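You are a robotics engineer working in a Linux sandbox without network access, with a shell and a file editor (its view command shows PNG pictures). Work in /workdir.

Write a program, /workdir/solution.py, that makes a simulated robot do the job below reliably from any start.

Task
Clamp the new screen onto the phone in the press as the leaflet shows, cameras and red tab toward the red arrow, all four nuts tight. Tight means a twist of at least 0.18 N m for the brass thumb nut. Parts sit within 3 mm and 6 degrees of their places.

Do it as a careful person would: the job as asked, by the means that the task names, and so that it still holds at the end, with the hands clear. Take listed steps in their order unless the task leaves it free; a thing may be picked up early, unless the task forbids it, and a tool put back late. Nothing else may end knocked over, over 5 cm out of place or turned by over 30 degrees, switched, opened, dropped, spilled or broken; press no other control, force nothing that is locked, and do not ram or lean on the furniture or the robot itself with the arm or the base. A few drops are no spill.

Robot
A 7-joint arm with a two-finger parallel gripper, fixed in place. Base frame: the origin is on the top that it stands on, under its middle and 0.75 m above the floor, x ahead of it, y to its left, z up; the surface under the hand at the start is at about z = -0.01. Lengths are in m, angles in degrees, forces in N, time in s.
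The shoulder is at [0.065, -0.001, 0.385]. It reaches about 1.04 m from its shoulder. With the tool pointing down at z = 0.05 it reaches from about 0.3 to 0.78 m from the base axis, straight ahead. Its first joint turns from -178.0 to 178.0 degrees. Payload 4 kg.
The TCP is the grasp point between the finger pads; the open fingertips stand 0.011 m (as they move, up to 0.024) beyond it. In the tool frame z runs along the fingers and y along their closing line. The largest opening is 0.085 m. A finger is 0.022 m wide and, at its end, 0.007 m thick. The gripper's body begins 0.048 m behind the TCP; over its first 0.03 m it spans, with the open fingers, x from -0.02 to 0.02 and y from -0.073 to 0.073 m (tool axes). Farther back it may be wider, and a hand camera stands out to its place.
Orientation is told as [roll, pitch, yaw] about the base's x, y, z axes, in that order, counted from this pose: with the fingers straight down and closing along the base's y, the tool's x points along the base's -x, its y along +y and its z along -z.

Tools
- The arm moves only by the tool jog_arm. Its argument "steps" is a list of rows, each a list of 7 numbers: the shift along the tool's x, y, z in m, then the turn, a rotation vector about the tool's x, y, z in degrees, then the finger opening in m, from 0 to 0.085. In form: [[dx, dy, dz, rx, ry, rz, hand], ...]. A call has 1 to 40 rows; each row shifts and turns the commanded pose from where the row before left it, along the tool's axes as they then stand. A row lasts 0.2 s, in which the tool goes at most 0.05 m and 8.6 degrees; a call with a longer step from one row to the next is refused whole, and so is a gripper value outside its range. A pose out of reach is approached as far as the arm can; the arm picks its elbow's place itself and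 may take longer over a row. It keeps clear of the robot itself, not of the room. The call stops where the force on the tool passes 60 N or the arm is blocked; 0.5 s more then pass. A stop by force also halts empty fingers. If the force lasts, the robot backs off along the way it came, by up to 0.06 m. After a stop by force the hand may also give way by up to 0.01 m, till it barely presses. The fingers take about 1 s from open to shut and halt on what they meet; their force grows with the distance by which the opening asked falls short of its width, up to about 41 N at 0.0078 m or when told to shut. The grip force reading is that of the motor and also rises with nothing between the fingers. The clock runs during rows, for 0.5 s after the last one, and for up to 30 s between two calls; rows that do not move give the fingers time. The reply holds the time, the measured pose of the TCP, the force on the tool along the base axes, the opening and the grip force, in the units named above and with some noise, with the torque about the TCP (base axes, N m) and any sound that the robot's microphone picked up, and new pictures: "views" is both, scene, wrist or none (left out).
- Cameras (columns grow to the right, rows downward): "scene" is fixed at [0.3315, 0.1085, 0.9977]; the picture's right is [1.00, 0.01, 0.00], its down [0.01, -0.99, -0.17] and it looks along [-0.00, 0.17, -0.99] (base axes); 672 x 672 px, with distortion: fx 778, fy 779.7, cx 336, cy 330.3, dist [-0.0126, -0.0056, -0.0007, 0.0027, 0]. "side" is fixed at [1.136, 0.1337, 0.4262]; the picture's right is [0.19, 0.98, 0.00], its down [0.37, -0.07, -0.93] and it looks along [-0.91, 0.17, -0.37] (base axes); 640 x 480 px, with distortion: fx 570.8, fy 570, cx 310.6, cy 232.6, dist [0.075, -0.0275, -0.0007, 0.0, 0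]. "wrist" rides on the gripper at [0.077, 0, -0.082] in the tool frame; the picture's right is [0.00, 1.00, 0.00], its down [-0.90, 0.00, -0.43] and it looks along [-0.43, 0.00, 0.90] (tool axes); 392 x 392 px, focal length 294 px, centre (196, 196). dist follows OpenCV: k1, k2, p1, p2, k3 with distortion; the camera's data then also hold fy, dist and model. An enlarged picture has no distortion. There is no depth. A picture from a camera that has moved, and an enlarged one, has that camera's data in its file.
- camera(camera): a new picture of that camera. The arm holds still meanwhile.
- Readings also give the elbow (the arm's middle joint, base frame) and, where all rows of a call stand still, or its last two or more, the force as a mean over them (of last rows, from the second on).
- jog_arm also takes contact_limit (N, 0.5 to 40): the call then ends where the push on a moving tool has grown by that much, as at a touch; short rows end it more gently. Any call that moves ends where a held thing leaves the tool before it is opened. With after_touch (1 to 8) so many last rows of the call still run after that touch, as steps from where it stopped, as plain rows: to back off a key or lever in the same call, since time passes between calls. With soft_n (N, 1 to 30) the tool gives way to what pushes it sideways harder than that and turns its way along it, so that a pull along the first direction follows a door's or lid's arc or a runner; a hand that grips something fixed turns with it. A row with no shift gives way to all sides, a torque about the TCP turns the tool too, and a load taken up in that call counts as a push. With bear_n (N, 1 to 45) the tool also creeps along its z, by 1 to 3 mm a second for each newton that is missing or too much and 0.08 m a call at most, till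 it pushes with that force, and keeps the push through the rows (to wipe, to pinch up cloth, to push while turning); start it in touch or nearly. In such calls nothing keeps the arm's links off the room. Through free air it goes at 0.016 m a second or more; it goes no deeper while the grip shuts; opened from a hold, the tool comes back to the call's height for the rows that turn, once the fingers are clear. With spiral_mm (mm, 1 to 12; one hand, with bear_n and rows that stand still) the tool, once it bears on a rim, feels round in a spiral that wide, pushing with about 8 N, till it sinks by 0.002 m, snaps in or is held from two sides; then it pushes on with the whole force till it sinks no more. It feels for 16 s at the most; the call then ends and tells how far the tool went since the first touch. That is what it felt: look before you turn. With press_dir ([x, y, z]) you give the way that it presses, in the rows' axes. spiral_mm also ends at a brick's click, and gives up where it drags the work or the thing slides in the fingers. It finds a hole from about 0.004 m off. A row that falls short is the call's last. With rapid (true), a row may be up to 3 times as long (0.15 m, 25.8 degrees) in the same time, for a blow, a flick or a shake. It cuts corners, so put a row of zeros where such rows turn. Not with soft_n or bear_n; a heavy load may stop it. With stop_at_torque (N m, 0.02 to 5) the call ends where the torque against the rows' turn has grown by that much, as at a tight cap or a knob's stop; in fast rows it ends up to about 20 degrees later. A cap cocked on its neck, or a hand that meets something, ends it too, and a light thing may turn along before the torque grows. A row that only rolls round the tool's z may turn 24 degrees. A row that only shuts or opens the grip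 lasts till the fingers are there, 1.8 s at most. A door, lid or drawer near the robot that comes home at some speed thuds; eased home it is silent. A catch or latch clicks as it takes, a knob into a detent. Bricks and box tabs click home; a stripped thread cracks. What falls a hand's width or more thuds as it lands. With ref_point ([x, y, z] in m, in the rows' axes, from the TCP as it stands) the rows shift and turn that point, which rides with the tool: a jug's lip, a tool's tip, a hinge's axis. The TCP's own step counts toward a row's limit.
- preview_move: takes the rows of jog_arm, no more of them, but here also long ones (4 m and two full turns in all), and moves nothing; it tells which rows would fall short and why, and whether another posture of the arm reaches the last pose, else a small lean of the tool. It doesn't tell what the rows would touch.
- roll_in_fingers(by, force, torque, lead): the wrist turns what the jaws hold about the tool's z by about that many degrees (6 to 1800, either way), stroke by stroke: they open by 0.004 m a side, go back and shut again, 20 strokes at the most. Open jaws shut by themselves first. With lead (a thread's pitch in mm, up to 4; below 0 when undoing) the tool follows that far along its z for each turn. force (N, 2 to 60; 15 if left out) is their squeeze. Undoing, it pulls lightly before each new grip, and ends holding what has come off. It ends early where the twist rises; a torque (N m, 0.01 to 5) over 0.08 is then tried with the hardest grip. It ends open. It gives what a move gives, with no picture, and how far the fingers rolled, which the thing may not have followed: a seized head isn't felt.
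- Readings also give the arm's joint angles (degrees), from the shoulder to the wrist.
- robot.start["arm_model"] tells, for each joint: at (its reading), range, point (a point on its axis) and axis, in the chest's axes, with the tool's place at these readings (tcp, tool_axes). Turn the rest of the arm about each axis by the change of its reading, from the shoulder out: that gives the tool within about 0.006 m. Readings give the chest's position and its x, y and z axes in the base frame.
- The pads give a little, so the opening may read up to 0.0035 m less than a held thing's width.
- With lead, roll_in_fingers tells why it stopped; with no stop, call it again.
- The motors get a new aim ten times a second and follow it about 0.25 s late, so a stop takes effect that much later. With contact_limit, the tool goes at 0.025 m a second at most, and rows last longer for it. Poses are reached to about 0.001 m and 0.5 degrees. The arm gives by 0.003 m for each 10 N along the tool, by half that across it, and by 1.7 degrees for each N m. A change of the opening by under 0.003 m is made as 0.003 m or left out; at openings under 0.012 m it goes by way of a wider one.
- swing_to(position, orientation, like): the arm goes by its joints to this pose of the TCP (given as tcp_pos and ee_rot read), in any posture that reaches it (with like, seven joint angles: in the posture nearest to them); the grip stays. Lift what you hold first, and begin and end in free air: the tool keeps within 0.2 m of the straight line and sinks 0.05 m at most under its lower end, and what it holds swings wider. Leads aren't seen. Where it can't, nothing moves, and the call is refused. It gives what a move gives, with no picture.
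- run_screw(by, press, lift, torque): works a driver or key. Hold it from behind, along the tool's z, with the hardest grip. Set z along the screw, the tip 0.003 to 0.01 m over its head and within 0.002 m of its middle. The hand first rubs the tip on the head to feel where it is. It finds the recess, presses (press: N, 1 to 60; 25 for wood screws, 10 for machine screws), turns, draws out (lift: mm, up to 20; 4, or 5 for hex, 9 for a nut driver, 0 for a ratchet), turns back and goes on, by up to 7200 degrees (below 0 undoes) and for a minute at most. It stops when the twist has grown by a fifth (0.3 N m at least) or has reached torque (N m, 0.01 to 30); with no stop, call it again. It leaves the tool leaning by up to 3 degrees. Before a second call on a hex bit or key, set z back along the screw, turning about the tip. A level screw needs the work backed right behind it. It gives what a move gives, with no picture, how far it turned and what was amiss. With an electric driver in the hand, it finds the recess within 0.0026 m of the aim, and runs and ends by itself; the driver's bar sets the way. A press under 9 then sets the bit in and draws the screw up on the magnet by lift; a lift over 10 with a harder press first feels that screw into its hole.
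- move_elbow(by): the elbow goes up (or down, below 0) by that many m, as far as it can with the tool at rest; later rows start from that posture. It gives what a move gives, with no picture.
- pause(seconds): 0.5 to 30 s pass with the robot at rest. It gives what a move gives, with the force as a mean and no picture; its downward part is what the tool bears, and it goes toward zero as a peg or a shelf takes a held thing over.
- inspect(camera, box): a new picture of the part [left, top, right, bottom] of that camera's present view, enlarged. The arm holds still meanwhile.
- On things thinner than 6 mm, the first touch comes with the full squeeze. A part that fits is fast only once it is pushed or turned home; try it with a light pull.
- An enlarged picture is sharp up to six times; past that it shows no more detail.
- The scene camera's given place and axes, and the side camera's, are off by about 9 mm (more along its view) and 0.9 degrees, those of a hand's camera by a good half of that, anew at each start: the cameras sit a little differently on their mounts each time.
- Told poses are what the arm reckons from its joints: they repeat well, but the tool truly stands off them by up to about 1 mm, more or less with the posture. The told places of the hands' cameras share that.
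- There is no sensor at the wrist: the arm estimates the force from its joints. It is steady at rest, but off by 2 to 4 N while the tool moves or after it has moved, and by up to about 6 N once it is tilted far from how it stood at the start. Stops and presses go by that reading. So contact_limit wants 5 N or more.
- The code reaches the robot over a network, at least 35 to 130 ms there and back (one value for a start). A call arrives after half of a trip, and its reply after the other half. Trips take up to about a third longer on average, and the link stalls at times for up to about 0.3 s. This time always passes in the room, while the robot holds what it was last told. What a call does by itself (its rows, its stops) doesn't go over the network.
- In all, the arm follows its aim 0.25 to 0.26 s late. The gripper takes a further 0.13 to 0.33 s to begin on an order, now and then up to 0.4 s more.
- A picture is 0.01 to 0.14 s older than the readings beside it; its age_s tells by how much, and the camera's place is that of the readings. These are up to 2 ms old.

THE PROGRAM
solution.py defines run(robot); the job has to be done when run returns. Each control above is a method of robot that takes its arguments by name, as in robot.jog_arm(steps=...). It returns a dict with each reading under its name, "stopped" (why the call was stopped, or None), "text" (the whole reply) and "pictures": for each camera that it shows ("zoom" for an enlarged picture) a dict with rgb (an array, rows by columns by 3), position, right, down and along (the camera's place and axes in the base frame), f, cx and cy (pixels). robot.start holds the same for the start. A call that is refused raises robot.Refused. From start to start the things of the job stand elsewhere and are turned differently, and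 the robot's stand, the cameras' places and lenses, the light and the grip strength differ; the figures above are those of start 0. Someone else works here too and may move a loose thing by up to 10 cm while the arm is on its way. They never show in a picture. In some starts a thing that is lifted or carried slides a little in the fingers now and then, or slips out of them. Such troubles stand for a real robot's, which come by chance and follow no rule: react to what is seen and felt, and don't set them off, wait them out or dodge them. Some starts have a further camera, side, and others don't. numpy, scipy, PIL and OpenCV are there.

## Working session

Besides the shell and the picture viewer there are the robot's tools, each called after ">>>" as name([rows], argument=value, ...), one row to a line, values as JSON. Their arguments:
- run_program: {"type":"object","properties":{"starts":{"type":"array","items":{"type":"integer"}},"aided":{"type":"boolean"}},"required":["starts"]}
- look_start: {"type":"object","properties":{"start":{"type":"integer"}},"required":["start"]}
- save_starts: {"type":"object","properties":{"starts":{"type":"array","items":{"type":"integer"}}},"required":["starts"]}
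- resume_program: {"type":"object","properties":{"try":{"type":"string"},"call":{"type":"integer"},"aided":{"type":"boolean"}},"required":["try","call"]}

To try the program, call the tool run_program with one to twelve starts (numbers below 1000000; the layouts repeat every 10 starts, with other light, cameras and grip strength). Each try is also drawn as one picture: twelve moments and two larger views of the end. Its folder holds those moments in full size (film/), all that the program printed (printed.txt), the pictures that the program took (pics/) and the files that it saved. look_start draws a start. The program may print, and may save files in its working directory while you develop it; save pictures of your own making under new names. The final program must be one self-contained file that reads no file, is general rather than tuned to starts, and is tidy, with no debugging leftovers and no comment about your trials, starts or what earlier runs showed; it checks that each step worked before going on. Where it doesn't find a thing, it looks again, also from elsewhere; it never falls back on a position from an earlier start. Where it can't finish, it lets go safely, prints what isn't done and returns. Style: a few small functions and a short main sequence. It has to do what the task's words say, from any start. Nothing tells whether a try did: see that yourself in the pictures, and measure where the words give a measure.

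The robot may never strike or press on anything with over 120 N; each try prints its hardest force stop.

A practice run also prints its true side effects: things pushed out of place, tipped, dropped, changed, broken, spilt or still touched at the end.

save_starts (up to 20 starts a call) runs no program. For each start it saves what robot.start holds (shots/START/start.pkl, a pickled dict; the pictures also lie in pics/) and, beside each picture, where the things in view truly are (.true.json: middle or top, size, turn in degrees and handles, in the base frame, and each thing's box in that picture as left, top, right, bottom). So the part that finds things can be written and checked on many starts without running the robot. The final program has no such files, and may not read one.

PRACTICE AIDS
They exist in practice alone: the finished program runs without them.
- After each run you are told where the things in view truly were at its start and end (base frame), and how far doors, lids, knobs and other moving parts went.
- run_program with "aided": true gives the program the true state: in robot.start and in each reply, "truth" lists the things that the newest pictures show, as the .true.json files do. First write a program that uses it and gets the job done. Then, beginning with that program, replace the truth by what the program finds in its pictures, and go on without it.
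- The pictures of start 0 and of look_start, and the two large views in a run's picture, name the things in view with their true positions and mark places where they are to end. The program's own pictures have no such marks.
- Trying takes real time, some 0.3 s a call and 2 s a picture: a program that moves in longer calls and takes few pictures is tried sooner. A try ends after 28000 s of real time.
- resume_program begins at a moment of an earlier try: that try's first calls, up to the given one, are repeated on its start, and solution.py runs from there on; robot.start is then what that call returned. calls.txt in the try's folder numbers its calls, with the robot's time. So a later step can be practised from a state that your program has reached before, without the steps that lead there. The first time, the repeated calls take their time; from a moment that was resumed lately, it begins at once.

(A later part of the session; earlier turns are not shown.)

```bash
cd /workdir && cat src/c_vision.py src/d_parts.py
```

```text
# ---------------------------------------------------------------- pictures

class View:
    """A picture with its camera's pose, corrected by the error of the camera's mount."""

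    def __init__(self, picture, mount=np.eye(4)):
        self.told = np.eye(4)
        self.told[:3] = np.column_stack([picture[k] for k in ("right", "down", "along", "position")])
        self.pose = self.told @ mount
        self.lens = np.array([[picture["f"], 0, picture["cx"]],
                              [0, picture.get("fy", picture["f"]), picture["cy"]], [0, 0, 1.0]])
        self.rgb = np.asarray(picture["rgb"], np.float32)
        if picture.get("dist") is not None:
            self.rgb = cv2.undistort(self.rgb, self.lens, np.asarray(picture["dist"], float))

    def project(self, points):
        rays = carry(inv(self.pose), points) @ self.lens.T
        return rays[..., :2] / np.maximum(rays[..., 2:], 1e-6)

    def sample(self, pixels):
        """Colours at a 2-D array of pixels; NaN outside the picture."""
        return cv2.remap(self.rgb, pixels.astype(np.float32), None, cv2.INTER_LINEAR,
                         borderValue=(np.nan,) * 3)

    def plan(self, pose, half_x, half_y, step):
        """The plane of a pose as seen from straight above, and the places of its cells."""
        x, y = np.meshgrid(np.arange(-half_x, half_x + step / 2, step),
                           np.arange(-half_y, half_y + step / 2, step))
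        places = carry(pose, np.dstack([x, y, np.zeros_like(x)]))
        return self.sample(self.project(places)), places

    def pixel_at(self, pose):
        """The size of a pixel at a pose's distance."""
        return np.linalg.norm(self.pose[:3, 3] - pose[:3, 3]) / self.lens[0, 0]

    def without_lines(self, pose, width):
        """The same view with dark lines up to that width filled in."""
        view = copy.copy(self)
        size = int(width / self.pixel_at(pose)) | 1
        view.rgb = cv2.morphologyEx(self.rgb, cv2.MORPH_CLOSE, np.ones((size, size)))
        return view


def is_red(rgb):
    return rgb[..., 0] > 1.9 * np.maximum(rgb[..., 1], rgb[..., 2]) + 10


def spot_press(view, height):
    """Rough pose of the press: a blue plate of the right size with a red arrow at one end."""
    step = 2 * MM
    rgb, places = view.plan(frame(*view.pose[:2, 3], height), 0.75, 0.75, step)
    blueness = (rgb[..., 2] - rgb[..., 0]) / (rgb[..., 2] + rgb[..., 0] + 10)
    best, best_error = None, 0.3
    for threshold in (0.08, 0.15, 0.22):
        blue = cv2.morphologyEx(np.uint8(blueness > threshold), cv2.MORPH_OPEN, np.ones((2, 2)))
        for contour in cv2.findContours(blue, cv2.RETR_EXTERNAL, cv2.CHAIN_APPROX_SIMPLE)[0]:
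            middle, sides, angle = cv2.minAreaRect(contour)
            length, width = max(sides) * step, min(sides) * step
            if not 0.14 < length < 0.22 or cv2.contourArea(contour) < 0.75 * sides[0] * sides[1]:
                continue
            scale = length / 0.180
            error = abs(scale - 1) + 2 * abs(width / scale / 0.128 - 1)
            centre = places[0, 0] + step * np.array([*middle, 0])
            centre = view.pose[:3, 3] + (centre - view.pose[:3, 3]) / scale
            for end in (0, 180):
                pose = frame(*centre, angle + end + 90 * (sides[0] < sides[1]))
                arrow = view.plan(pose @ frame(x=-0.077), 0.012, 0.014, MM)[0]
                if error < best_error and is_red(arrow).mean() > 0.04:
                    best, best_error = pose, error
    return best


def find_edges(view, pose, edges, reach):
    """Look across each visible model edge, within reach (m), for the sharpest change of colour.

    Returns the model points, the picture's normals there, the pixels found and their contrast.
    """
    facing = np.sum((carry(inv(pose), view.pose[:3, 3])[:2] - edges[:, :2]) * edges[:, 3:5], axis=1) > 0
    model = edges[:, :3] - np.outer(np.where(facing, edges[:, 5], 0), [0, 0, 1])
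    clear = np.isfinite(model[:, 2])
    model, outward = model[clear], edges[clear, 3:5] @ pose[:3, :2].T
    points = carry(pose, model)
    pixels = view.project(points)
    along = view.project(points + MM * np.cross(pose[:3, 2], outward)) - pixels
    normals = along[:, ::-1] * [1, -1] / np.linalg.norm(along, axis=1, keepdims=True)
    span = max(3.0, reach / view.pixel_at(pose))
    offsets = np.arange(-span - 1, span + 1.25, 0.5)
    across = pixels[:, None] + offsets[:, None] * normals[:, None]
    profile = np.mean([view.sample(across + k * along[:, None]) for k in (-0.6, 0, 0.6)], axis=0)
    contrast = np.linalg.norm(profile[:, 3:] - profile[:, :-3], axis=2)
    offsets = (offsets[3:] + offsets[:-3]) / 2
    use = np.isfinite(contrast).all(axis=1)
    contrast = contrast[use]
    peak = 1 + np.argmax((contrast * np.exp(-(offsets / span) ** 2))[:, 1:-1], axis=1)
    before, top, after = (contrast[np.arange(len(peak)), peak + k] for k in (-1, 0, 1))
    offset = offsets[peak] + 0.5 * np.clip((after - before) / (4 * top - 2 * before - 2 * after + 1e-6), -1, 1)
    return model[use], normals[use], pixels[use] + offset[:, None] * normals[use], top


def nudged(pose, change):
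    """A pose shifted (mm) and turned (degrees: yaw, pitch, roll) in its own frame."""
    return pose @ frame(*np.multiply(change[:3], MM), *change[3:])


def fit_outline(view, pose, edges, give, reaches=(4, 3, 2, 1.2, 0.8)):
    """Fit an outline to a picture; give says how far each of nudged's six values may stray.

    Returns the pose and the share of the visible outline that lies on an edge in the picture.
    """
    change, share, pixel = np.zeros(6), 0.0, view.pixel_at(pose) / MM
    for reach in reaches:
        points, normals, found, contrast = find_edges(view, nudged(pose, change), edges, reach * MM)
        if len(points) < len(edges) / 4:
            return pose, 0.0
        weight = np.minimum(contrast / 20, 1)

        def misses(change):
            seen = view.project(carry(nudged(pose, change), points))
            return np.sum((seen - found) * normals, axis=1) * pixel

        def residuals(change):
            off = misses(change) / (reach / 3)
            return np.r_[weight * off / (1 + off ** 2) ** 0.4, change / give]

        change = least_squares(residuals, change, max_nfev=20).x
        share = np.mean((np.abs(misses(change)) < max(0.45, 0.6 * pixel)) & (contrast > 8))
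    return nudged(pose, change), share


def best_fit(view, guesses, edges, give):
    return max((fit_outline(view, guess, edges, give) for guess in guesses), key=lambda fit: fit[1])


def along_sight(view, pose, lifts):
    """The pose moved along the camera's line of sight, so that it rises by each lift (mm)."""
    sight = view.pose[:3, 3] - pose[:3, 3]
    return [frame(*sight / sight[2] * lift * MM) @ pose for lift in lifts]


# ---------------------------------------------------------------- recognising the parts

def peaks(score, least):
    """Row and column of each local maximum of a map."""
    return np.argwhere((score >= cv2.dilate(score, np.ones((9, 9), np.uint8))) & (score > least))


def rectangles(view, kind, centre, tilt, radius):
    """Scored poses round a centre, tilted as given, where all four sides of a part lie on edges."""
    step = 2 * MM
    length, width = kind.length / step, kind.width / step
    for yaw in range(0, 180, 3):
        pose = centre @ frame(0, 0, 0, yaw, *tilt)
        rgb, places = view.plan(pose, radius + kind.length / 2, radius + kind.length / 2, step)
        across, along = (np.nan_to_num(np.linalg.norm(slope, axis=2))
                         for slope in np.gradient(np.sqrt(rgb + 10), axis=(0, 1)))
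        ends = cv2.blur(np.tanh(2 * np.maximum(along - across, 0)), (1, round(0.8 * width) | 1))
        sides = cv2.blur(np.tanh(2 * np.maximum(across - along, 0)), (round(0.9 * length) | 1, 1))
        score = np.prod([shift(ends, (0, sign * length / 2), order=1) * shift(sides, (sign * width / 2, 0), order=1)
                         for sign in (1, -1)], axis=0) ** 0.25
        for row, column in peaks(score, 0.5):
            yield score[row, column], frame(*places[row, column] - pose[:3, 3]) @ pose


def yellow_rings(view, centre, radius):
    """Scored poses round a centre where a disc of a nut's size is yellower than all about it."""
    rgb, places = view.plan(centre, radius + 0.03, radius + 0.03, MM)
    red, green, blue = np.moveaxis(np.nan_to_num(rgb), 2, 0)
    yellow = (green - blue - 0.5 * np.abs(red - green)) / (green + blue + 10)
    distance = np.hypot(*np.mgrid[-22:23, -22:23])
    inside, outside = (np.float32((low < distance) & (distance < high)) for low, high in ((5, 12), (15, 22)))
    score = cv2.filter2D(yellow, -1, inside / inside.sum() - outside / outside.sum())
    for row, column in peaks(score, 0.06):
        yield score[row, column], frame(*places[row, column], yaw_of(centre))


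def shows_lenses(view, pose):
    shade = view.plan(pose, 0.06, 0.028, MM)[0].mean(axis=2)
    spots = cv2.blur(shade, (13, 13)) / (cv2.blur(shade, (5, 5)) + 10)
    return all(spots[y + 26:y + 31, x + 58:x + 63].max() > 1.3 for x, y in PHONE_LENSES)


def looks_like(view, kind, pose):
    """Whether the face at a pose has the part's colours and marks, the right way round."""
    face = view.plan(pose, kind.length / 2 - 4 * MM, kind.width / 2 - 4 * MM, MM)[0]
    if not np.isfinite(face).all():
        return False
    colour = red, green, blue = np.median(face, axis=(0, 1))
    if kind is BAR:
        return is_red(colour)
    if kind is NUT:
        hole = view.plan(pose, 1.5 * MM, 1.5 * MM, MM)[0]
        return green > 0.68 * red and blue < 0.65 * green and hole[..., 1].mean() < 0.85 * green
    if kind is PHONE:
        return shows_lenses(view, pose)
    grey = 0.9 * red < green < 1.35 * red and 0.9 * green < blue < 1.25 * green
    tabs = [is_red(view.plan(end @ SCREEN_TAB, 4 * MM, 7 * MM, MM)[0]).mean() > 0.4
            for end in (pose, pose @ frame(yaw=180))]
    if kind is SCREEN:
        return grey and tabs[0] and not tabs[1]
    shade = cv2.GaussianBlur(np.log(face.mean(axis=2) + 20), (0, 0), 1.5)
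    if any(tabs) or np.mean(np.hypot(*np.gradient(shade)) > 0.04) > 0.1:
        return False
    if kind is PAD:
        return green < 0.75 * red and blue < 0.6 * green
    surround = view.plan(pose, kind.length / 2, kind.width / 2 + 8 * MM, MM)[0][[0, 2, -3, -1]]
    dark = colour.mean() < min(95, 0.85 * np.nanmedian(surround))
    return grey and dark == (kind is CUSHION)


def fit_part(view, kind, guesses, free, held=False):
    """A part's pose near one of the guesses, or None; unless it is free it keeps their tilt."""
    give = [5, 5, 5, 3, 5, 5] if free else [5, 5, 0.5, 3, 0.02, 0.02]
    if kind is NUT:
        give[3:] = [0.02] * 3
    pose, share = best_fit(view.without_lines(guesses[0], 2 * MM) if kind is PHONE else view,
                           guesses, kind.edges, give)
    return pose if share > 0.7 and (held or looks_like(view, kind, pose)) else None


def locate(view, kind, centre, radius, tilts=((0, 0),), lifts=(0,)):
    """The parts of a kind that a picture shows within a radius of a centre.

    They are sought at the given tilts (pitch, roll) and at the given heights (mm) over the centre.
    """
    guesses = []
    for plane in along_sight(view, centre, lifts):
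        guesses += yellow_rings(view, plane, radius) if kind is NUT else [
            guess for tilt in tilts for guess in rectangles(view, kind, plane, tilt, radius)]
    found, tries = [], 0
    for _, guess in sorted(guesses, key=lambda item: -item[0]):
        if tries == 25 or apart(guess, centre) > radius or any(apart(guess, pose) < 0.02 for pose in found):
            continue
        ends = [end for end in (guess, guess @ frame(yaw=180)) if looks_like(view, kind, end)]
        if ends:
            tries += 1
            pose = fit_part(view, kind, ends[:1], free=len(lifts) > 1)
            found += [] if pose is None else [pose]
    return found
```

```bash
cd /workdir && cat src/e_arm.py src/f_press.py
```

```text
# ---------------------------------------------------------------- the arm

def fingertip_lead(opening):
    """How far the fingertips stand beyond the TCP; they swing forward as they close."""
    return np.sqrt(0.0575 ** 2 - (opening / 2 - 0.0055) ** 2) - 0.033


def bearing(pose):
    """Direction of a pose as seen from the arm's first joint."""
    return np.degrees(np.arctan2(pose[1, 3], pose[0, 3] - 0.06))


def box_corners(pose, half_x, half_y):
    return carry(pose, [[sx * half_x, sy * half_y, 0] for sx in (1, -1) for sy in (1, -1)])


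class Arm:
    """Moves by absolute poses and takes pictures with the hand camera."""

    def __init__(self, robot):
        self.robot = robot
        self.take(robot.start)
        self.aim = self.pose
        self.opening = 0.085
        self.camera = inv(self.pose) @ View(robot.start["pictures"]["wrist"]).told
        self.mount = np.eye(4)

    def take(self, reading):
        self.reading = reading
        roll, pitch, yaw = reading["ee_rot"]
        self.pose = frame(*reading["tcp_pos"], yaw, pitch, roll) @ frame(pitch=180)

    def wrist_angle(self, goal):
        """About where the last joint would stand at a pose."""
        return wrap(self.reading["joint angles"][6] + yaw_of(goal) - bearing(goal)
                    - yaw_of(self.aim) + bearing(self.aim))

    def rows(self, goals, step, degrees=8):
        """Rows that lead through the poses, turning the way that the last joint can go."""
        rows, last = [], self.aim
        for start, goal in zip((self.aim, *goals), goals):
            turn = wrap(yaw_of(goal) - yaw_of(start))
            if abs(turn) > 20:
                turn = self.wrist_angle(goal) - self.wrist_angle(start) + wrap(bearing(goal) - bearing(start))
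            lean = Rotation.from_matrix((inv(frame(yaw=turn) @ start) @ goal)[:3, :3]).as_rotvec(degrees=True)
            way = goal[:3, 3] - start[:3, 3]
            count = 1 + int(max(np.linalg.norm(way) / step, (abs(turn) + np.linalg.norm(lean)) / degrees))
            for share in np.arange(1, count + 1) / count:
                pose = frame(yaw=turn * share) @ start
                pose[:3, :3] = pose[:3, :3] @ Rotation.from_rotvec(lean * share, degrees=True).as_matrix()
                pose[:3, 3] = start[:3, 3] + way * share
                rows.append([*np.concatenate(offset_of(inv(last) @ pose)).tolist(), self.opening])
                last = pose
        return rows

    def reaches(self, *goals):
        return (all(abs(self.wrist_angle(goal)) < 168 for goal in goals)
                and "fall short" not in self.robot.preview_move(steps=self.rows(goals, 0.1, 25))["text"])

    def jog(self, rows, **options):
        for first in range(0, len(rows), 40):
            self.take(self.robot.jog_arm(steps=rows[first:first + 40], views="none", **options))
            if self.reading["stopped"]:
                break

    def attempt(self, goal, step, rest=0, **options):
        """Go straight toward a pose; true if it was reached.

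        Rows count from the commanded pose, which is kept as the aim and eased toward the readings.
        """
        self.jog(self.rows([goal], step) + [[0.0] * 6 + [self.opening]] * rest, **options)
        stopped = self.reading["stopped"]
        aim = at_height(goal, self.pose[2, 3]) if stopped else goal
        miss, turn = offset_of(inv(aim) @ self.pose)
        error = max(np.linalg.norm(miss) / MM, 2 * np.linalg.norm(turn))
        if options and not stopped and error < 8:
            self.aim = aim
        else:
            self.aim = aim @ frame(*0.3 * miss, *0.3 * turn[::-1]) if error < 3 else self.pose
        return error < 3 and not stopped

    def move(self, goal, step=0.035, rest=0):
        for _ in range(3):
            if self.attempt(goal, step, rest):
                return
            if self.reading["stopped"]:
                break
        raise Trouble(self.reading["stopped"] or "the arm fell short of a pose")

    def lower(self, goal, step=4 * MM, force=6):
        """Go down gently; true if nothing was in the way."""
        return self.attempt(goal, step, contact_limit=force)

    def rise(self, height):
        if self.aim[2, 3] < height - 2 * MM:
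            self.move(at_height(self.aim, height), step=0.02)

    def travel(self, goal, height):
        """Go to a pose by way of a height that clears everything."""
        self.rise(height)
        if abs(self.reading["joint angles"][2]) > 30:
            self.take(self.robot.move_elbow(by=0.3))
        self.move(at_height(goal, max(height, goal[2, 3])), rest=1)
        if goal[2, 3] < height:
            self.move(goal, step=0.02)

    def grip(self, opening):
        self.opening = opening
        self.jog([[0.0] * 6 + [opening]])

    def holds(self, kind):
        return self.opening == 0 and abs(self.reading["width"] - kind.width) < 4.5 * MM

    def view(self):
        return View(self.robot.camera(camera="wrist")["pictures"]["wrist"], self.mount)

    def close_view(self, pose, half_x, half_y):
        """An enlarged picture of a rectangle round a pose."""
        lens = self.robot.start["pictures"]["wrist"]
        rays = carry(inv(self.pose @ self.camera @ self.mount), box_corners(pose, half_x, half_y))
        pixels = rays[:, :2] / rays[:, 2:] * lens["f"] + [lens["cx"], lens["cy"]]
        full = len(lens["rgb"])
        side = np.clip(np.ptp(pixels, axis=0).max(), full / 6, full - 2)
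        corner = np.clip((pixels.min(axis=0) + pixels.max(axis=0) - side) / 2, 0, full - side)
        box = [int(value) for value in (*corner, *(corner + side))]
        return View(self.robot.inspect(camera="wrist", box=box)["pictures"]["zoom"], self.mount)

    def pose_in(self, view):
        """The tool's pose when a picture was taken."""
        return view.told @ inv(self.camera)


# ---------------------------------------------------------------- finding the press

def viewpoint(target, heading, height):
    """The tool pose from which the camera looks steeply down on a target; it leans back for a far one."""
    lean = -12 if np.hypot(*target[:2, 3]) > 0.62 else 0
    return frame(*target[:3, 3], heading, lean) @ frame(x=0.3 * height - 0.055, z=height) @ DOWNWARD


def search_press(arm):
    """Look for the press with both cameras, from ever new places of the arm."""
    pictures = arm.robot.start["pictures"]
    views = [View(pictures["scene"]), View(pictures["wrist"])]
    side = np.sign(bearing(arm.pose)) or 1
    for angle in side * np.array([15, 45, 75, -15, -45, -75, 0]):
        for view in views:
            press = spot_press(view, 0.01)
            if press is not None:
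                return press
        for between in np.linspace(bearing(arm.aim), angle, 4)[1:]:
            arm.move(frame(x=0.06, yaw=between) @ frame(x=0.48, z=0.34) @ DOWNWARD)
        views = [arm.view(), View(arm.robot.camera(camera="scene")["pictures"]["scene"])]
    raise Trouble("the press was not found")


def solve_mount(sightings, press):
    """The camera mount's error and the press's pose that agree with all sightings."""
    points = PRESS_EDGES[::4, :3]
    seen = [(view, view.project(carry(pose, points))) for view, pose in sightings]

    def unpack(values):
        return nudged(np.eye(4), values[:6]), nudged(press, [*values[6:8], 0, values[8], 0, 0])

    def misses(values):
        mount, pose = unpack(values)
        for view, _ in seen:
            view.pose = view.told @ mount
        return np.concatenate([view.project(carry(pose, points)) - pixels for view, pixels in seen]).ravel()

    return unpack(least_squares(misses, np.zeros(9)).x)


def measure_press(arm, press):
    """Measure the press, and with it how the hand camera really sits, from several sides."""
    sightings = []
    arm.travel(viewpoint(press, yaw_of(press), 0.3), 0.32)
    for turn, aside in ((0, 0), (-80, 0), (0, -0.075), (100, 0), (0, 0.06), (45, -0.04), (-45, 0.04), (20, 0)):
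        arm.move(viewpoint(press @ frame(y=aside), yaw_of(press) + turn, 0.19), rest=2)
        view = arm.close_view(press, 0.115, 0.09) if sightings else arm.view()
        spotted = spot_press(view, press[2, 3])
        if spotted is None:
            continue
        pose, share = best_fit(view, along_sight(view, spotted, range(0, 25, 5)), PRESS_EDGES, [5, 5, 10, 3, 1, 1])
        if share > 0.8:
            press = press if sightings else levelled(pose)
            sightings.append((view, pose))
        if len(sightings) == 5:
            arm.mount, press = solve_mount(sightings, press)
            return touch_press(arm, press)
    raise Trouble("the press could not be measured")


def touch_press(arm, press):
    """Pictures from upright poses leave the height open: settle it by a light touch."""
    arm.opening = 0.058
    tool = press @ frame(z=fingertip_lead(arm.opening)) @ DOWNWARD
    arm.travel(raised(tool, 0.03), tool[2, 3] + 0.12)
    if arm.lower(raised(tool, -0.035), step=3 * MM):
        raise Trouble("the press's bed was not where it was seen")
    error = arm.pose[2, 3] - tool[2, 3]
    camera = arm.pose @ arm.camera
    arm.mount = inv(camera) @ raised(camera @ arm.mount, error)
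    return raised(press, error)
```

```bash
cd /workdir && cat src/g_bench.py; cat debug.py; cat build.sh sm.sh lg.sh lf.sh ed.py fits.py
```

```text
# ---------------------------------------------------------------- finding and taking parts

LOOKOUTS = [(-0.21, -0.02), (0, -0.13), (0, 0.1), (0.22, -0.03)]    # in the press's frame
LEAFLET_Y = 0.18                                                    # the leaflet stands beyond
FALLEN_TILTS = [(0, 0), (15, 0), (-15, 0), (0, 30), (0, -30)]
FALLEN_LIFTS = range(-10, 60, 13)


class Bench:
    """The press and what is known of the things round it."""

    def __init__(self, arm, press):
        self.arm, self.press = arm, press
        self.table = press[2, 3] - BED_HEIGHT
        self.clear = self.table + 0.13          # a height at which the tool passes over everything
        self.latest = press @ frame(x=-0.1)     # where the next search begins
        self.fitted = []                        # kind and pose of each part that is in its place
        self.vacated = []                       # kind and pose of each part as it lay on its rails

    def travel(self, goal):
        self.arm.travel(goal, self.clear)

    def laid_out_height(self, kind):
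        return self.table + kind.rest + kind.thickness

    def is_laid_out(self, kind, pose):
        return abs(pose[2, 3] - self.laid_out_height(kind)) < 4 * MM and tilt_of(pose) < 3

    def is_loose(self, kind, pose):
        return ((inv(self.press) @ pose)[1, 3] < LEAFLET_Y
                and not any(other is kind and apart(pose, place) < 0.012 for other, place in self.fitted))

    def obstacles(self, loose):
        """Points on the press, on the fitted parts and on the given loose ones."""
        return np.vstack([carry(self.press, STUD_POINTS), carry(self.press, PRESS_EDGES[:, :3]),
                          *(carry(pose, kind.edges[:, :3]) for kind, pose in self.fitted + loose)])


def search(bench, kind, fallen):
    """Poses of the loose parts of a kind in the first picture that shows any."""
    arm = bench.arm
    spots = sorted((bench.press @ frame(*spot) for spot in LOOKOUTS), key=lambda spot: apart(spot, bench.latest))
    for turn, spot in itertools.product((0, 35, -35), spots):
        lookout = viewpoint(spot, yaw_of(spot) + turn, 0.29)
        if not arm.reaches(at_height(arm.aim, bench.clear), lookout):
            continue
        bench.travel(lookout)
        view, centre = arm.view(), at_height(spot, bench.laid_out_height(kind))
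        for lies in [(), (FALLEN_TILTS, FALLEN_LIFTS)] if fallen or turn else [()]:
            found = [pose for pose in locate(view, kind, centre, 0.2, *lies) if bench.is_loose(kind, pose)]
            if found:
                return sorted(found, key=lambda pose: apart(pose, bench.press))
    raise Lost(f"no loose {kind.name} was found")


def look_closely(bench, kind, pose, free=False):
    """The pose of a part near a guess, and the tool's pose, from a new enlarged picture."""
    view = bench.arm.close_view(pose, kind.length / 2 + 0.016, kind.width / 2 + 0.016)
    guesses = [pose @ frame(z=z * MM) for z in (0, -3, -6, -9, 4)]
    held = bench.arm.holds(kind)
    seen = None if free else fit_part(view, kind, guesses, False, held)
    if seen is None:
        seen = fit_part(view, kind, [guess @ frame(0, 0, 0, 0, *tilt) for guess in guesses[::2]
                                     for tilt in ((0, 0), (7, 0), (-7, 0), (0, 12), (0, -12))], True, held)
    if seen is None:
        raise Trouble(f"the {kind.name} is not where it was expected")
    return seen, bench.arm.pose_in(view)


def grasp(kind, turn=0, offset=0, lean=0):
    """The tool's pose in a part's frame, turned, shifted along the part (mm) and leaning toward the camera."""
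    depth = kind.bite - 0.011 * np.sin(np.radians(abs(lean)))
    return (frame(yaw=turn) @ frame(x=offset * MM, z=-depth, pitch=lean)
            @ frame(z=fingertip_lead(kind.width)) @ DOWNWARD)


def grasps(bench, kind, part):
    """Ways to take a part, the most central, upright and untwisted first."""
    turns = sorted(range(0, 360, 15 if kind is NUT else 180),
                   key=lambda turn: abs(wrap(yaw_of(part) + turn - yaw_of(bench.press))))
    shifts = [(0, 0)] if kind is NUT else [(0, 0), (0, 5), (0, 10), (10, 10), (-12, 0), (18, 15), (-25, 0),
                                           (20, 25), (30, 0), (-40, 0), (45, 10), (45, 25)]
    return [grasp(kind, turn, *shift) for turn in turns for shift in shifts]


def hand_clears(bench, kind, tool, obstacles):
    """Whether the open hand can be lowered to a pose past the obstacles and the leaflet."""
    x, y, z = carry(inv(tool), obstacles).T
    height = fingertip_lead(kind.width) - z
    beyond = np.abs(y) - kind.width / 2
    touched = ((height > max(0, kind.bite - kind.thickness)) & (beyond > -4 * MM)
               & (beyond < np.interp(height, [0, 0.02, 0.045], [0.016, 0.02, 0.042]))
               & (np.abs(x) < np.interp(height, [0.035, 0.045], [0.016, 0.023])))
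    return not touched.any() and carry(inv(bench.press) @ tool, [0.1, 0, -0.08])[1] < LEAFLET_Y + 0.02


def within_reach(bench, tool):
    """Whether the tool can be lowered to a pose, with a margin downward and toward the robot's base."""
    margin = frame(*-4 * MM * tool[:2, 3] / np.linalg.norm(tool[:2, 3]), -4 * MM)
    return bench.arm.reaches(at_height(tool, bench.clear), tool, margin @ tool)


def reach_down(arm, kind, part, way):
    """Feel with the open fingers how deep they can go round a part; returns the grasp that this allows."""
    swing = fingertip_lead(kind.width) - fingertip_lead(arm.opening)
    if not arm.lower(part @ frame(z=-swing) @ way):
        short = (inv(part) @ arm.pose)[2, 3] - way[2, 3] + swing + 0.5 * MM
        if short > kind.bite - 1.5 * MM:
            raise Trouble(f"the fingers met something on the way to the {kind.name}")
        way = frame(z=max(0, short)) @ way
    arm.move(part @ way)
    return way


def pick_up(bench, kind, part, others):
    """Close the fingers on a part; returns where it lay and its pose in the tool frame."""
    arm = bench.arm
    arm.opening = kind.width + 0.013
    obstacles = bench.obstacles([(kind, other) for other in others])
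    way = next((way for way in grasps(bench, kind, part)
                if hand_clears(bench, kind, part @ way, obstacles) and within_reach(bench, part @ way)), None)
    if way is None:
        raise Trouble(f"the {kind.name} is out of reach")
    if kind is NUT:
        part, way = part @ frame(yaw=yaw_of(way)), grasp(NUT)
    fallen = not bench.is_laid_out(kind, part)
    bench.travel(part @ frame(z=kind.bite + 0.02) @ way)
    part = look_closely(bench, kind, part, free=fallen)[0]
    part = levelled(part) if tilt_of(part) < 3 else part
    arm.move(part @ frame(z=kind.bite + 0.004) @ way, step=0.01)
    way = reach_down(arm, kind, part, way)
    arm.grip(0)
    if not arm.holds(kind):
        raise Trouble(f"the fingers missed the {kind.name}")
    if kind.rest and not fallen:
        bench.vacated.append((kind, part))
    return part, inv(way) @ frame(x=-(inv(part) @ arm.pose @ inv(way))[0, 3])


def let_go(bench, kind):
    bench.arm.grip(kind.width + 0.009)
    bench.arm.rise(bench.clear)


def put_down(bench, kind):
    """Lower what the fingers hold till it rests on something, and let go."""
    if bench.arm.holds(kind):
        bench.arm.lower(at_height(bench.arm.aim, bench.table), step=3 * MM)
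    let_go(bench, kind)


def go_aside(bench, kind, hold, source):
    """Carry the held part over vacated rails where it can be taken by its middle, else over where it lay."""
    rails = (raised(pose, kind.thickness - other.thickness) @ frame(yaw=turn)
             for other, pose in reversed(bench.vacated) if other.width == kind.width for turn in (0, 180))
    spot = next((spot for spot in rails if within_reach(bench, spot @ inv(hold))
                 and within_reach(bench, spot @ grasp(kind, lean=5))), source)
    bench.travel(raised(spot @ inv(hold), 0.015))


# ---------------------------------------------------------------- putting parts in the press

NUDGES = [(0, 0), (0, 0), (1, 0), (-1, 0), (0, 1), (0, -1), (2, 0), (-2, 0)]    # mm


def measure_hold(bench, kind, hold):
    """A held part's pose in the tool frame: it can only slide and swing between the flat fingers."""
    seen, tool = look_closely(bench, kind, bench.arm.pose @ hold)
    (x, _, z), (_, pitch, _) = offset_of(inv(tool @ hold) @ seen)
    return hold @ frame(x=x, z=z, pitch=pitch)


def suits_press(hold):
    """Whether fingers that hold a part so pass between the studs."""
    return np.abs(carry(inv(hold), [[0, 0, 0.02], [0, 0, -0.03]])[:, 0]).max() < 0.013


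def easiest(bench, kind, hold, place):
    """Of the ways round that a part may lie in its place, the one that twists the wrist least."""
    turns = {NUT: range(0, 360, 90), PHONE: [0], SCREEN: [0]}.get(kind, [0, 180])
    return min((place @ frame(yaw=turn) for turn in turns),
               key=lambda pose: abs(bench.arm.wrist_angle(pose @ inv(hold))))


def bring_over(bench, kind, hold, source, place):
    """Carry the held part over its place, low: flat parts come in between the studs if they can."""
    arm = bench.arm
    x = (inv(bench.press) @ source)[0, 3]
    if kind in (BAR, NUT) or abs(x) < 0.13:
        over = at_height(place, bench.press[2, 3] + STUD_TOP + 0.018 + kind.thickness) @ inv(hold)
        arm.travel(over, max(over[2, 3], arm.aim[2, 3] + 0.03))
    else:
        over = at_height(place, bench.press[2, 3] + GUIDE_TOP + 0.015 + kind.thickness) @ inv(hold)
        arm.travel(frame(*x * bench.press[:3, 0]) @ over, over[2, 3])
        arm.move(over, rest=1)


def insert(bench, kind, hold, place):
    """Lower the held part between the guides or over the studs, till it or the fingertips land."""
    arm = bench.arm
    foot = place[2, 3] - kind.thickness - bench.press[2, 3]
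    depth = (STUD_TOP if kind in (BAR, NUT) else GUIDE_TOP) - foot
    below = max(0, fingertip_lead(kind.width) - hold[2, 3] - kind.thickness)
    for dx, dy in NUDGES:
        tool = place @ frame(dx * MM, dy * MM) @ inv(hold)
        arm.move(raised(tool, depth + 4 * MM), step=0.01)
        arm.lower(raised(tool, -1.5 * MM), step=2.5 * MM, force=9)
        if not arm.holds(kind):
            raise Trouble(f"the {kind.name} slipped out")
        if arm.pose[2, 3] - tool[2, 3] < min(below + 4 * MM, depth - 2 * MM):
            return
    raise Trouble(f"the {kind.name} does not go in")


def is_in_place(bench, kind, place):
    """Look at a part's place from above."""
    bench.travel(at_height(easiest(bench, kind, inv(grasp(kind)), place), bench.clear) @ DOWNWARD)
    try:
        miss, turn = offset_of(inv(place) @ look_closely(bench, kind, place)[0])
    except Trouble:
        return False
    return np.linalg.norm(miss) < 4 * MM and (kind is NUT or np.linalg.norm(turn) < 4)


def carry_in(bench, kind, place, fallen):
    """One try at bringing a part to its place."""
    part, *others = search(bench, kind, fallen)
    bench.latest = part
    source, hold = pick_up(bench, kind, part, others)
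    try:
        if not suits_press(hold):
            raise Trouble(f"the {kind.name} could not be taken by its middle")
        place = easiest(bench, kind, hold, place)
        bring_over(bench, kind, hold, source, place)
        hold = measure_hold(bench, kind, hold)
        insert(bench, kind, hold, place)
    except Trouble:
        if bench.arm.holds(kind):
            go_aside(bench, kind, hold, source)
        raise
    let_go(bench, kind)


def fit(bench, kind, place):
    """Bring a part to its place, beginning anew after a miss or a slip."""
    for attempt in range(6):
        try:
            carry_in(bench, kind, place, fallen=attempt > 0)
            reason = f"the {kind.name} is not seated"
        except Lost:
            raise
        except Trouble as trouble:
            reason = trouble
            put_down(bench, kind)
        stopped_at = bench.arm.pose
        if apart(stopped_at, place) < 0.06 and is_in_place(bench, kind, place):
            bench.fitted.append((kind, place))
            return
        bench.latest = stopped_at
    raise Trouble(reason)


# ---------------------------------------------------------------- turning the nuts

TORQUE = 0.3        # N m, with a margin over the 0.18 asked for


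def met_torque(stop):
    """Whether a roll ended at the torque asked for, or slipped at one that is safely enough."""
    slipped_at = re.search(r"([\d.]+) N m", stop)
    return "torque asked for" in stop or bool(slipped_at) and float(slipped_at[1]) >= 0.8 * TORQUE


def turn_nut(bench, nut, by):
    """Turn a nut clockwise by an angle or until it is tight; returns its pose, the angle and whether it is."""
    arm = bench.arm
    arm.opening = NUT.width + 0.012
    way = raised(grasp(NUT), 2 * MM)
    bench.travel(raised(nut @ way, 0.02))
    turned, tight = 0.0, False
    while by - turned > 20 and not tight:
        if not arm.lower(frame(*nut[:3, 3], yaw_of(arm.aim)) @ way):
            raise Trouble("the fingers met something on the way to a nut")
        arm.take(arm.robot.roll_in_fingers(by=min(1800, by - turned), torque=TORQUE, lead=PITCH))
        arm.aim, arm.opening = arm.pose, arm.reading["width"]
        rolled, tight = arm.reading["fingers rolled"], met_torque(arm.reading["stopped"] or "")
        if rolled < 20 and not tight:
            raise Trouble("a nut could not be turned")
        turned += rolled
        nut = raised(nut, -rolled / 360 * PITCH * MM)
    arm.rise(bench.clear)
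    return nut, turned, tight


def tighten_all(bench, nuts):
    """Go round the nuts until all four are tight at once, since each one eases the others."""
    settled = 0
    for index in itertools.islice(itertools.cycle(range(4)), 20):
        nuts[index], turned, tight = turn_nut(bench, nuts[index], 900)
        settled = 0 if not tight else 1 if turned > 45 else settled + 1
        if settled == 4:
            return
    raise Trouble("the nuts do not come tight")


# ---------------------------------------------------------------- the job

def assemble(arm, to_do):
    press = measure_press(arm, search_press(arm))
    bench = Bench(arm, press)
    height = 0.0
    for kind in (CUSHION, PHONE, SCREEN, PAD, PLATE):
        height += kind.thickness
        fit(bench, kind, press @ frame(z=height))
        to_do.pop(0)
    height += BAR.thickness
    for x in (STUD_X, -STUD_X):
        fit(bench, BAR, press @ frame(x=x, z=height, yaw=90))
    to_do.pop(0)
    nuts = []
    free_run = (THREAD_START - height) / MM / PITCH * 360
    for side, extra in ((1, -180), (-1, 180)):
        for x in (side * STUD_X, -side * STUD_X):
            place = press @ frame(x, side * STUD_Y, THREAD_START + NUT.thickness)
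            fit(bench, NUT, place)
            nuts.append(turn_nut(bench, place, free_run + extra)[0])
    to_do.pop(0)
    tighten_all(bench, nuts)
    to_do.pop(0)
    bench.travel(viewpoint(press, yaw_of(press), 0.29))


def run(robot):
    to_do = ["cushion", "phone", "screen", "pad", "plate", "bars", "nuts", "tightening"]
    arm = Arm(robot)
    try:
        assemble(arm, to_do)
    except (Trouble, robot.Refused) as trouble:
        print(f"Stopped because {trouble}. Not done: {', '.join(to_do)}.")
    else:
        print("The screen is clamped and all four nuts are tight.")


# ================= DEV LOGGING =================
def _install():
    import pickle, functools
    np.set_printoptions(suppress=True, precision=1, linewidth=200)
    G = globals(); LOG = open('log.txt', 'w'); S = dict(arm=None, n=0, data=[]); G['_S'] = S
    def log(*a):
        t = S['arm'].reading['clock'] if S['arm'] else 0
        print(f'{t:6.1f}', *a, file=LOG, flush=True)
    G['_log'] = log
    def P(p): return f"({p[0,3]*1e3:.1f},{p[1,3]*1e3:.1f},{p[2,3]*1e3:.1f} y{yaw_of(p):.2f} t{tilt_of(p):.2f})" if p is not None else None
    def D(p): a, b = offset_of(p); return f"{a*1e3} {b}"
    def wrapf(owner, name, after):
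        f = getattr(owner, name) if owner else G[name]
        @functools.wraps(f)
        def g(*a, **k):
            try: r = f(*a, **k)
            except Trouble as e:
                log('!!', name, e); raise
            after(r, *a, **k); return r
        if owner: setattr(owner, name, g)
        else: G[name] = g
    wrapf(Arm, '__init__', lambda r, s, robot: S.update(arm=s))
    def mv(r, s, goal, step, rest=0, **o):
        log('   mv', 'L' if o else ' ', P(goal), r, D(inv(goal) @ s.pose), np.int32(s.reading['joint angles']), np.array(s.reading['wrist_force']), s.reading['width'], s.reading['stopped'] or '')
    wrapf(Arm, 'attempt', mv)
    wrapf(Arm, 'grip', lambda r, s, o: log('   grip', o, s.reading['width'], s.reading['gripper_force']))
    wrapf(Arm, 'reaches', lambda r, s, *g: r or log('   no reach', P(g[-1]), round(s.wrist_angle(g[-1]))))
    def bf(r, view, guesses, edges, give):
        pose = guesses[0]
        S['n'] += 1
        if r[1] > 0.7 or len(guesses) > 1: log('  fit', S['n'], P(r[0]), 'd', D(inv(pose) @ r[0]), f'share {r[1]:.2f}')
        if r[1] > 0.7 or len(guesses) > 1: S['data'].append(dict(n=S['n'], rgb=np.uint8(view.rgb.clip(0, 255)), pose=view.pose, told=view.told, lens=view.lens, guess=pose, fit=r[0], edges=edges, give=give, tool=S['arm'].pose_in(view)))
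    wrapf(None, 'best_fit', bf)
    wrapf(None, 'solve_mount', lambda r, s, p: log('MOUNT', D(r[0]), P(r[1]), [D(inv(r[1]) @ v.told @ r[0] @ inv(v.told) @ q) for v, q in s]))
    wrapf(None, 'measure_press', lambda r, a, p: log('PRESS', P(r), D(a.mount)))
    wrapf(None, 'search', lambda r, b, k, f: log('FOUND', k.name, *map(P, r)))
    wrapf(None, 'pick_up', lambda r, b, k, *a: log('PICKED', k.name, P(r[0]), 'hold', D(inv(b.arm.pose) @ r[0] @ DOWNWARD)))
    wrapf(None, 'insert', lambda r, b, k, h, p: log('INSERTED', k.name, 'hold', D(h @ DOWNWARD), 'at', D(inv(p) @ b.arm.pose @ h)))
    wrapf(None, 'look_closely', lambda r, *a, **k: None)
    wrapf(None, 'carry_in', lambda r, b, k, p, fallen: None)
    wrapf(None, 'is_in_place', lambda r, b, k, p: log('INPLACE' if r else '!! NOT IN PLACE', k.name))
    wrapf(None, 'turn_nut', lambda r, b, n, by: log('TURNED', D(inv(b.press) @ r[0])[:20], by, r[1:]))
    tk = Arm.take
    def take(s, r):
        tk(s, r)
        if 'fingers rolled' in r: log('  roll', P(s.pose), r['fingers rolled'], r.get('strokes'), r['width'], r['stopped'])
    Arm.take = take
    real = G['run']
    def run(robot):
        try: real(robot)
        finally:
            log('END'); pickle.dump(S['data'], open('fits.pkl', 'wb'))
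    G['run'] = run
_install()
#!/bin/sh
cd /workdir; cat src/[a-z]_*.py "$@" > solution.py; python3 -m py_compile solution.py && wc -l solution.py
#!/bin/sh
# summary of troubles: sm.sh 017
for d in runs/$1_start*; do echo "== $d: $(tail -1 $d/printed.txt | cut -c1-150) t=$(tail -1 $d/log.txt | awk '{print $1}') inserts=$(grep -c INSERTED $d/log.txt) lowers=$(grep -c 'mv L' $d/log.txt)"; grep -E '!!' $d/log.txt | grep -v -E '!! (pick_up|insert|look_closely|search)' | sed -e 's/  */ /g' | cut -c1-130 | head -${2:-6}; done
#!/bin/sh
# compact log: lg.sh run [grep -v pattern]
grep -v -E "^ *[0-9.]+ +(mv   .* True|grip)" runs/$1/log.txt | sed -e 's/  */ /g' -e 's/\[ /[/g' -e 's/ \]/]/g' -e 's/the force on the tool changed by as much.*/touch/' | cut -c1-${2:-170}
#!/bin/sh
# full compact log between two clock times: lf.sh run t0 t1 [width]
sed -e 's/  */ /g' -e 's/\[ /[/g' -e 's/ \]/]/g' -e 's/the force on the tool changed by as much.*/touch/' -e 's/stopped in //' runs/$1/log.txt | awk -v a=$2 -v b=$3 '$1>=a && $1<=b' | cut -c1-${4:-150}
def sub(f,*pairs):
    f='/workdir/'+f;s=open(f).read()
    for a,b in zip(pairs[::2],pairs[1::2]):
        assert s.count(a)==1,(f,a,s.count(a))
        s=s.replace(a,b)
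    open(f,'w').write(s)
import sys,pickle
from lib import *
from dev import grid
class V2(View):
    def __init__(s,d): s.pose=d['pose'];s.told=d['told'];s.lens=d['lens'];s.rgb=np.float32(d['rgb'])
def loadfits(run): return {d['n']:d for d in pickle.load(open(f'runs/{run}/fits.pkl','rb'))}
def overlay(d,pose=None,Z=1):
    v=V2(d);im=cv2.resize(d['rgb'],None,fx=Z,fy=Z,interpolation=cv2.INTER_CUBIC)
    for P,c in ((d['guess'],(255,255,0)),(d['fit'] if pose is None else pose,(0,255,0))):
        for q in v.project(carry(P,d['edges'][::2,:3])): cv2.circle(im,tuple(np.int32(((q+.5)*Z-.5)*8)),6,c,-1,shift=3)
    cv2.putText(im,str(d['n']),(4,16),0,.6,(255,0,255),2)
    return im
if __name__=='__main__':
    F=loadfits(sys.argv[1]);ns=list(map(int,sys.argv[2:]))
    grid([overlay(F[n]) for n in ns],min(4,len(ns)),'v/a.png')
```

```bash
cd /workdir && cat lib.py dev.py held.py t22.py t23.py resume.py; ls; ls runs | tr '\n' ' '; nproc
```

```text
import glob
exec(''.join(open(f).read() for f in sorted(glob.glob('/workdir/src/[a-d]_*.py'))))
np.set_printoptions(suppress=True,precision=3,linewidth=170)
import pickle, json, numpy as np, cv2
from PIL import Image
def start(i): return pickle.load(open(f'/workdir/shots/{i}/start.pkl','rb'))
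def truth(i):
    out=[]
    for c in ('scene','wrist','side'):
        try:
            for t in json.load(open(f'/workdir/shots/{i}/pics/000_{c}.true.json'))['things']:
                if not any(o['name']==t['name'] and o['centre']==t['centre'] for o in out): out.append(t)
        except FileNotFoundError: pass
    return out
def load(path):
    p={k:(np.array(v) if isinstance(v,list) else v) for k,v in json.load(open(path[:-4]+'.json')).items()}
    p['rgb']=np.array(Image.open(path).convert('RGB')); return p
def ray(p,uv):
    K=np.array([[p['f'],0,p['cx']],[0,p.get('fy',p['f']),p['cy']],[0,0,1.]])
    n=cv2.undistortPoints(np.array([[uv]],float),K,np.array(p.get('dist',np.zeros(5)),float))[0,0]
    d=n[0]*p['right']+n[1]*p['down']+p['along']; return d/np.linalg.norm(d)
def tri(obs):
    A=np.zeros((3,3));b=np.zeros(3)
    for p,uv in obs:
        d=ray(p,uv);M=np.eye(3)-np.outer(d,d);A+=M;b+=M@p['position']
    return np.linalg.solve(A,b)
def hit(p,uv,z):
    d=ray(p,uv);return p['position']+d*(z-p['position'][2])/d[2]
def grid(ims,cols,path,scale=1):
    h=max(i.shape[0] for i in ims);w=max(i.shape[1] for i in ims)
    rows=(len(ims)+cols-1)//cols
    G=np.zeros((rows*h,cols*w,3),np.uint8)
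    for k,i in enumerate(ims):
        if i.ndim==2: i=np.dstack([i]*3)
        G[k//cols*h:k//cols*h+i.shape[0],k%cols*w:k%cols*w+i.shape[1]]=i
    if scale!=1: G=cv2.resize(G,None,fx=scale,fy=scale,interpolation=cv2.INTER_AREA)
    Image.fromarray(G).save(path)
from t22 import *
KINDS={k.name:k for k in (CUSHION,PHONE,SCREEN,PAD,PLATE,BAR,NUT)}
def cases(runs):
    out=[]
    for run in runs:
        F=loadfits(run);state=None
        for line in open(f'runs/{run}/log.txt'):
            if ' mv ' in line: last=line
            m=re.search(r'PICKED (.*?) \(.*hold \['+num*3+r'\s*\] \['+num*3,line)
            if m:
                v=list(map(float,m.groups()[1:]));H=np.eye(4);H[:3,3]=np.array(v[:3])*MM;H[:3,:3]=Rotation.from_rotvec(v[3:],degrees=True).as_matrix()
                state=(KINDS[m[1]],H@inv(DOWNWARD))
            if '!!' in line: state=None
            m=re.search(r'fit (\d+) ',line)
            if m and state and int(m[1]) in F:
                P,t=mvpose(last)
                if t<0.1: out.append(dict(run=run,kind=state[0],hold=state[1],tool=P,d=F[int(m[1])]))
                state=None
    return out
if __name__=='__main__':
    C=cases([f'017_start{s}' for s in range(10,20)]);pickle.dump([{**c,'kind':c['kind'].name} for c in C],open('v/held.pkl','wb'))
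    ims=[]
    for k,n in ((PAD,3),(SCREEN,2),(BAR,2),(NUT,1)):
        ims+=[overlay(c['d']) for c in C if c['kind'] is k][:n]
    grid(ims,4,'v/a.png');print(len(C))
from fits import *
import re
np.set_printoptions(precision=2)
num=r'\s*(-?[\d.]+)'
def mvpose(line):
    m=re.search(r'\((.*?),(.*?),(.*?) y(.*?) t(.*?)\) \w+ \['+num*3+r'\s*\] \['+num*3,line)
    v=list(map(float,m.groups()))
    P=frame(*np.array(v[:3])*MM,v[3])@DOWNWARD
    E=np.eye(4);E[:3,3]=np.array(v[5:8])*MM;E[:3,:3]=Rotation.from_rotvec(v[8:11],degrees=True).as_matrix()
    return P@E,v[4]
if __name__=='__main__':
  for s in (10,11,13,15,16,18):
    run=f'017_start{s}';F=loadfits(run);out=[]
    for line in open(f'runs/{run}/log.txt'):
        if ' mv ' in line: last=line
        m=re.search(r'fit (\d+) ',line)
        if m and int(m[1]) in F:
            P,t=mvpose(last)
            if t<0.1: a,b=offset_of(inv(P)@F[int(m[1])]['told']);out.append([*a*1e3,*b])
    out=np.array(out);print(s,len(out),np.median(out,0),1.48*np.median(abs(out-np.median(out,0)),0))
from held import *
import sys,time
np.set_printoptions(precision=1)
C=pickle.load(open('v/held.pkl','rb'))
def raw(c):
    # original picture (the phone's stored one is filtered)
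    import glob,json
    from dev import load
    for f in sorted(glob.glob(f"runs/{c['run']}/pics/*zoom.json")):
        j=json.load(open(f))
        if np.abs(np.array(j['position'])-c['d']['told'][:3,3]).max()<1e-5 and abs(j['cx']-c['d']['lens'][0,2])<.01:
            v=V2(c['d']);v.rgb=np.float32(load(f[:-5]+'.png')['rgb']);return v
def smooth(v,pose,mode,w=2):
    v=copy.copy(v);size=int(w*MM/v.pixel_at(pose))|1;k=np.ones((size,size))
    for m in mode: v.rgb=cv2.morphologyEx(v.rgb,cv2.MORPH_OPEN if m=='o' else cv2.MORPH_CLOSE,k)
    return v
def measure(v,pose,edges,give=[3,.7,5,.3,3,.02]):
    return best_fit(v,[pose@frame(z=z*MM,pitch=p) for z in (0,-4,-8) for p in (0,-6,6)],edges,give)
def show(c,r): a,b=offset_of(inv(c['tool']@c['hold'])@r[0]);s=np.sign(c['hold'][0,0]*-1*-1);return f"[{a[0]*1e3:5.1f}{a[1]*1e3:5.1f}{a[2]*1e3:5.1f}|{b[1]:5.1f}{b[2]:5.1f}|{r[1]:.2f}]"
if __name__=='__main__':
  for c in C:
    k=KINDS[c['kind']];pose=c['tool']@c['hold']
    if k not in (PHONE,CUSHION,PAD): continue
    v=raw(c)
    if v is None: continue
    if k is PHONE: rs=[measure(smooth(v,pose,m),pose,k.edges) for m in ('c','oc','co','')]
    elif k is PAD: rs=[measure(v,pose,k.edges*[sx,sy,1,1,1,1]) for sx,sy in ((1,1),(1,.96),(1.01,.96),(1.02,.96))]
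    else: rs=[measure(v,pose,k.edges)]
    print(c['run'][-2:],k.name[:5],int(np.sign(c['hold'][0,0])),*[show(c,r) for r in rs],flush=True)


def resumed(robot, press, mount=(0,)*6, opening=None):
    r = robot.camera(camera='wrist')
    class R:
        start = {**robot.start, 'pictures': r['pictures']}
        Refused = robot.Refused
        def __getattr__(s, k): return getattr(robot, k)
    arm = Arm(R())
    m = np.eye(4); m[:3, 3] = np.array(mount[:3]) * MM; m[:3, :3] = Rotation.from_rotvec(mount[3:], degrees=True).as_matrix()
    arm.mount = m
    arm.opening = arm.reading['width'] if opening is None else opening
    return arm, Bench(arm, frame(*np.array(press[:3]) * MM, press[3]))
__pycache__
arm0.py
arm1.py
ba0.py
build.sh
debug.py
dev.py
ed.py
exp.py
fits.py
gather.py
held.py
lf.sh
lg.sh
lib.py
p1.py
pics
resume.py
runs
shots
sm.sh
solution.py
src
start0
t1.py
t10.py
t2.py
t20.py
t21.py
t22.py
t23.py
t24.py
t25.py
t26.py
t3.py
t4.py
t5.py
t6.py
t7.py
t8.py
t9.py
t_model.py
t_press.py
v
002_start0 003_start0 004_start0 005_start0 006_start0 007_start0 008_start0 009_start0 009_start1 009_start17 009_start2 009_start3 009_start4 009_start5 009_start6 009_start8 009_start9 010_start1 011_start1 012_start1 013_start1 014_start1 015_start1 016_start1 017_start10 017_start11 017_start12 017_start13 017_start14 017_start15 017_start16 017_start17 017_start18 017_start19 2
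```

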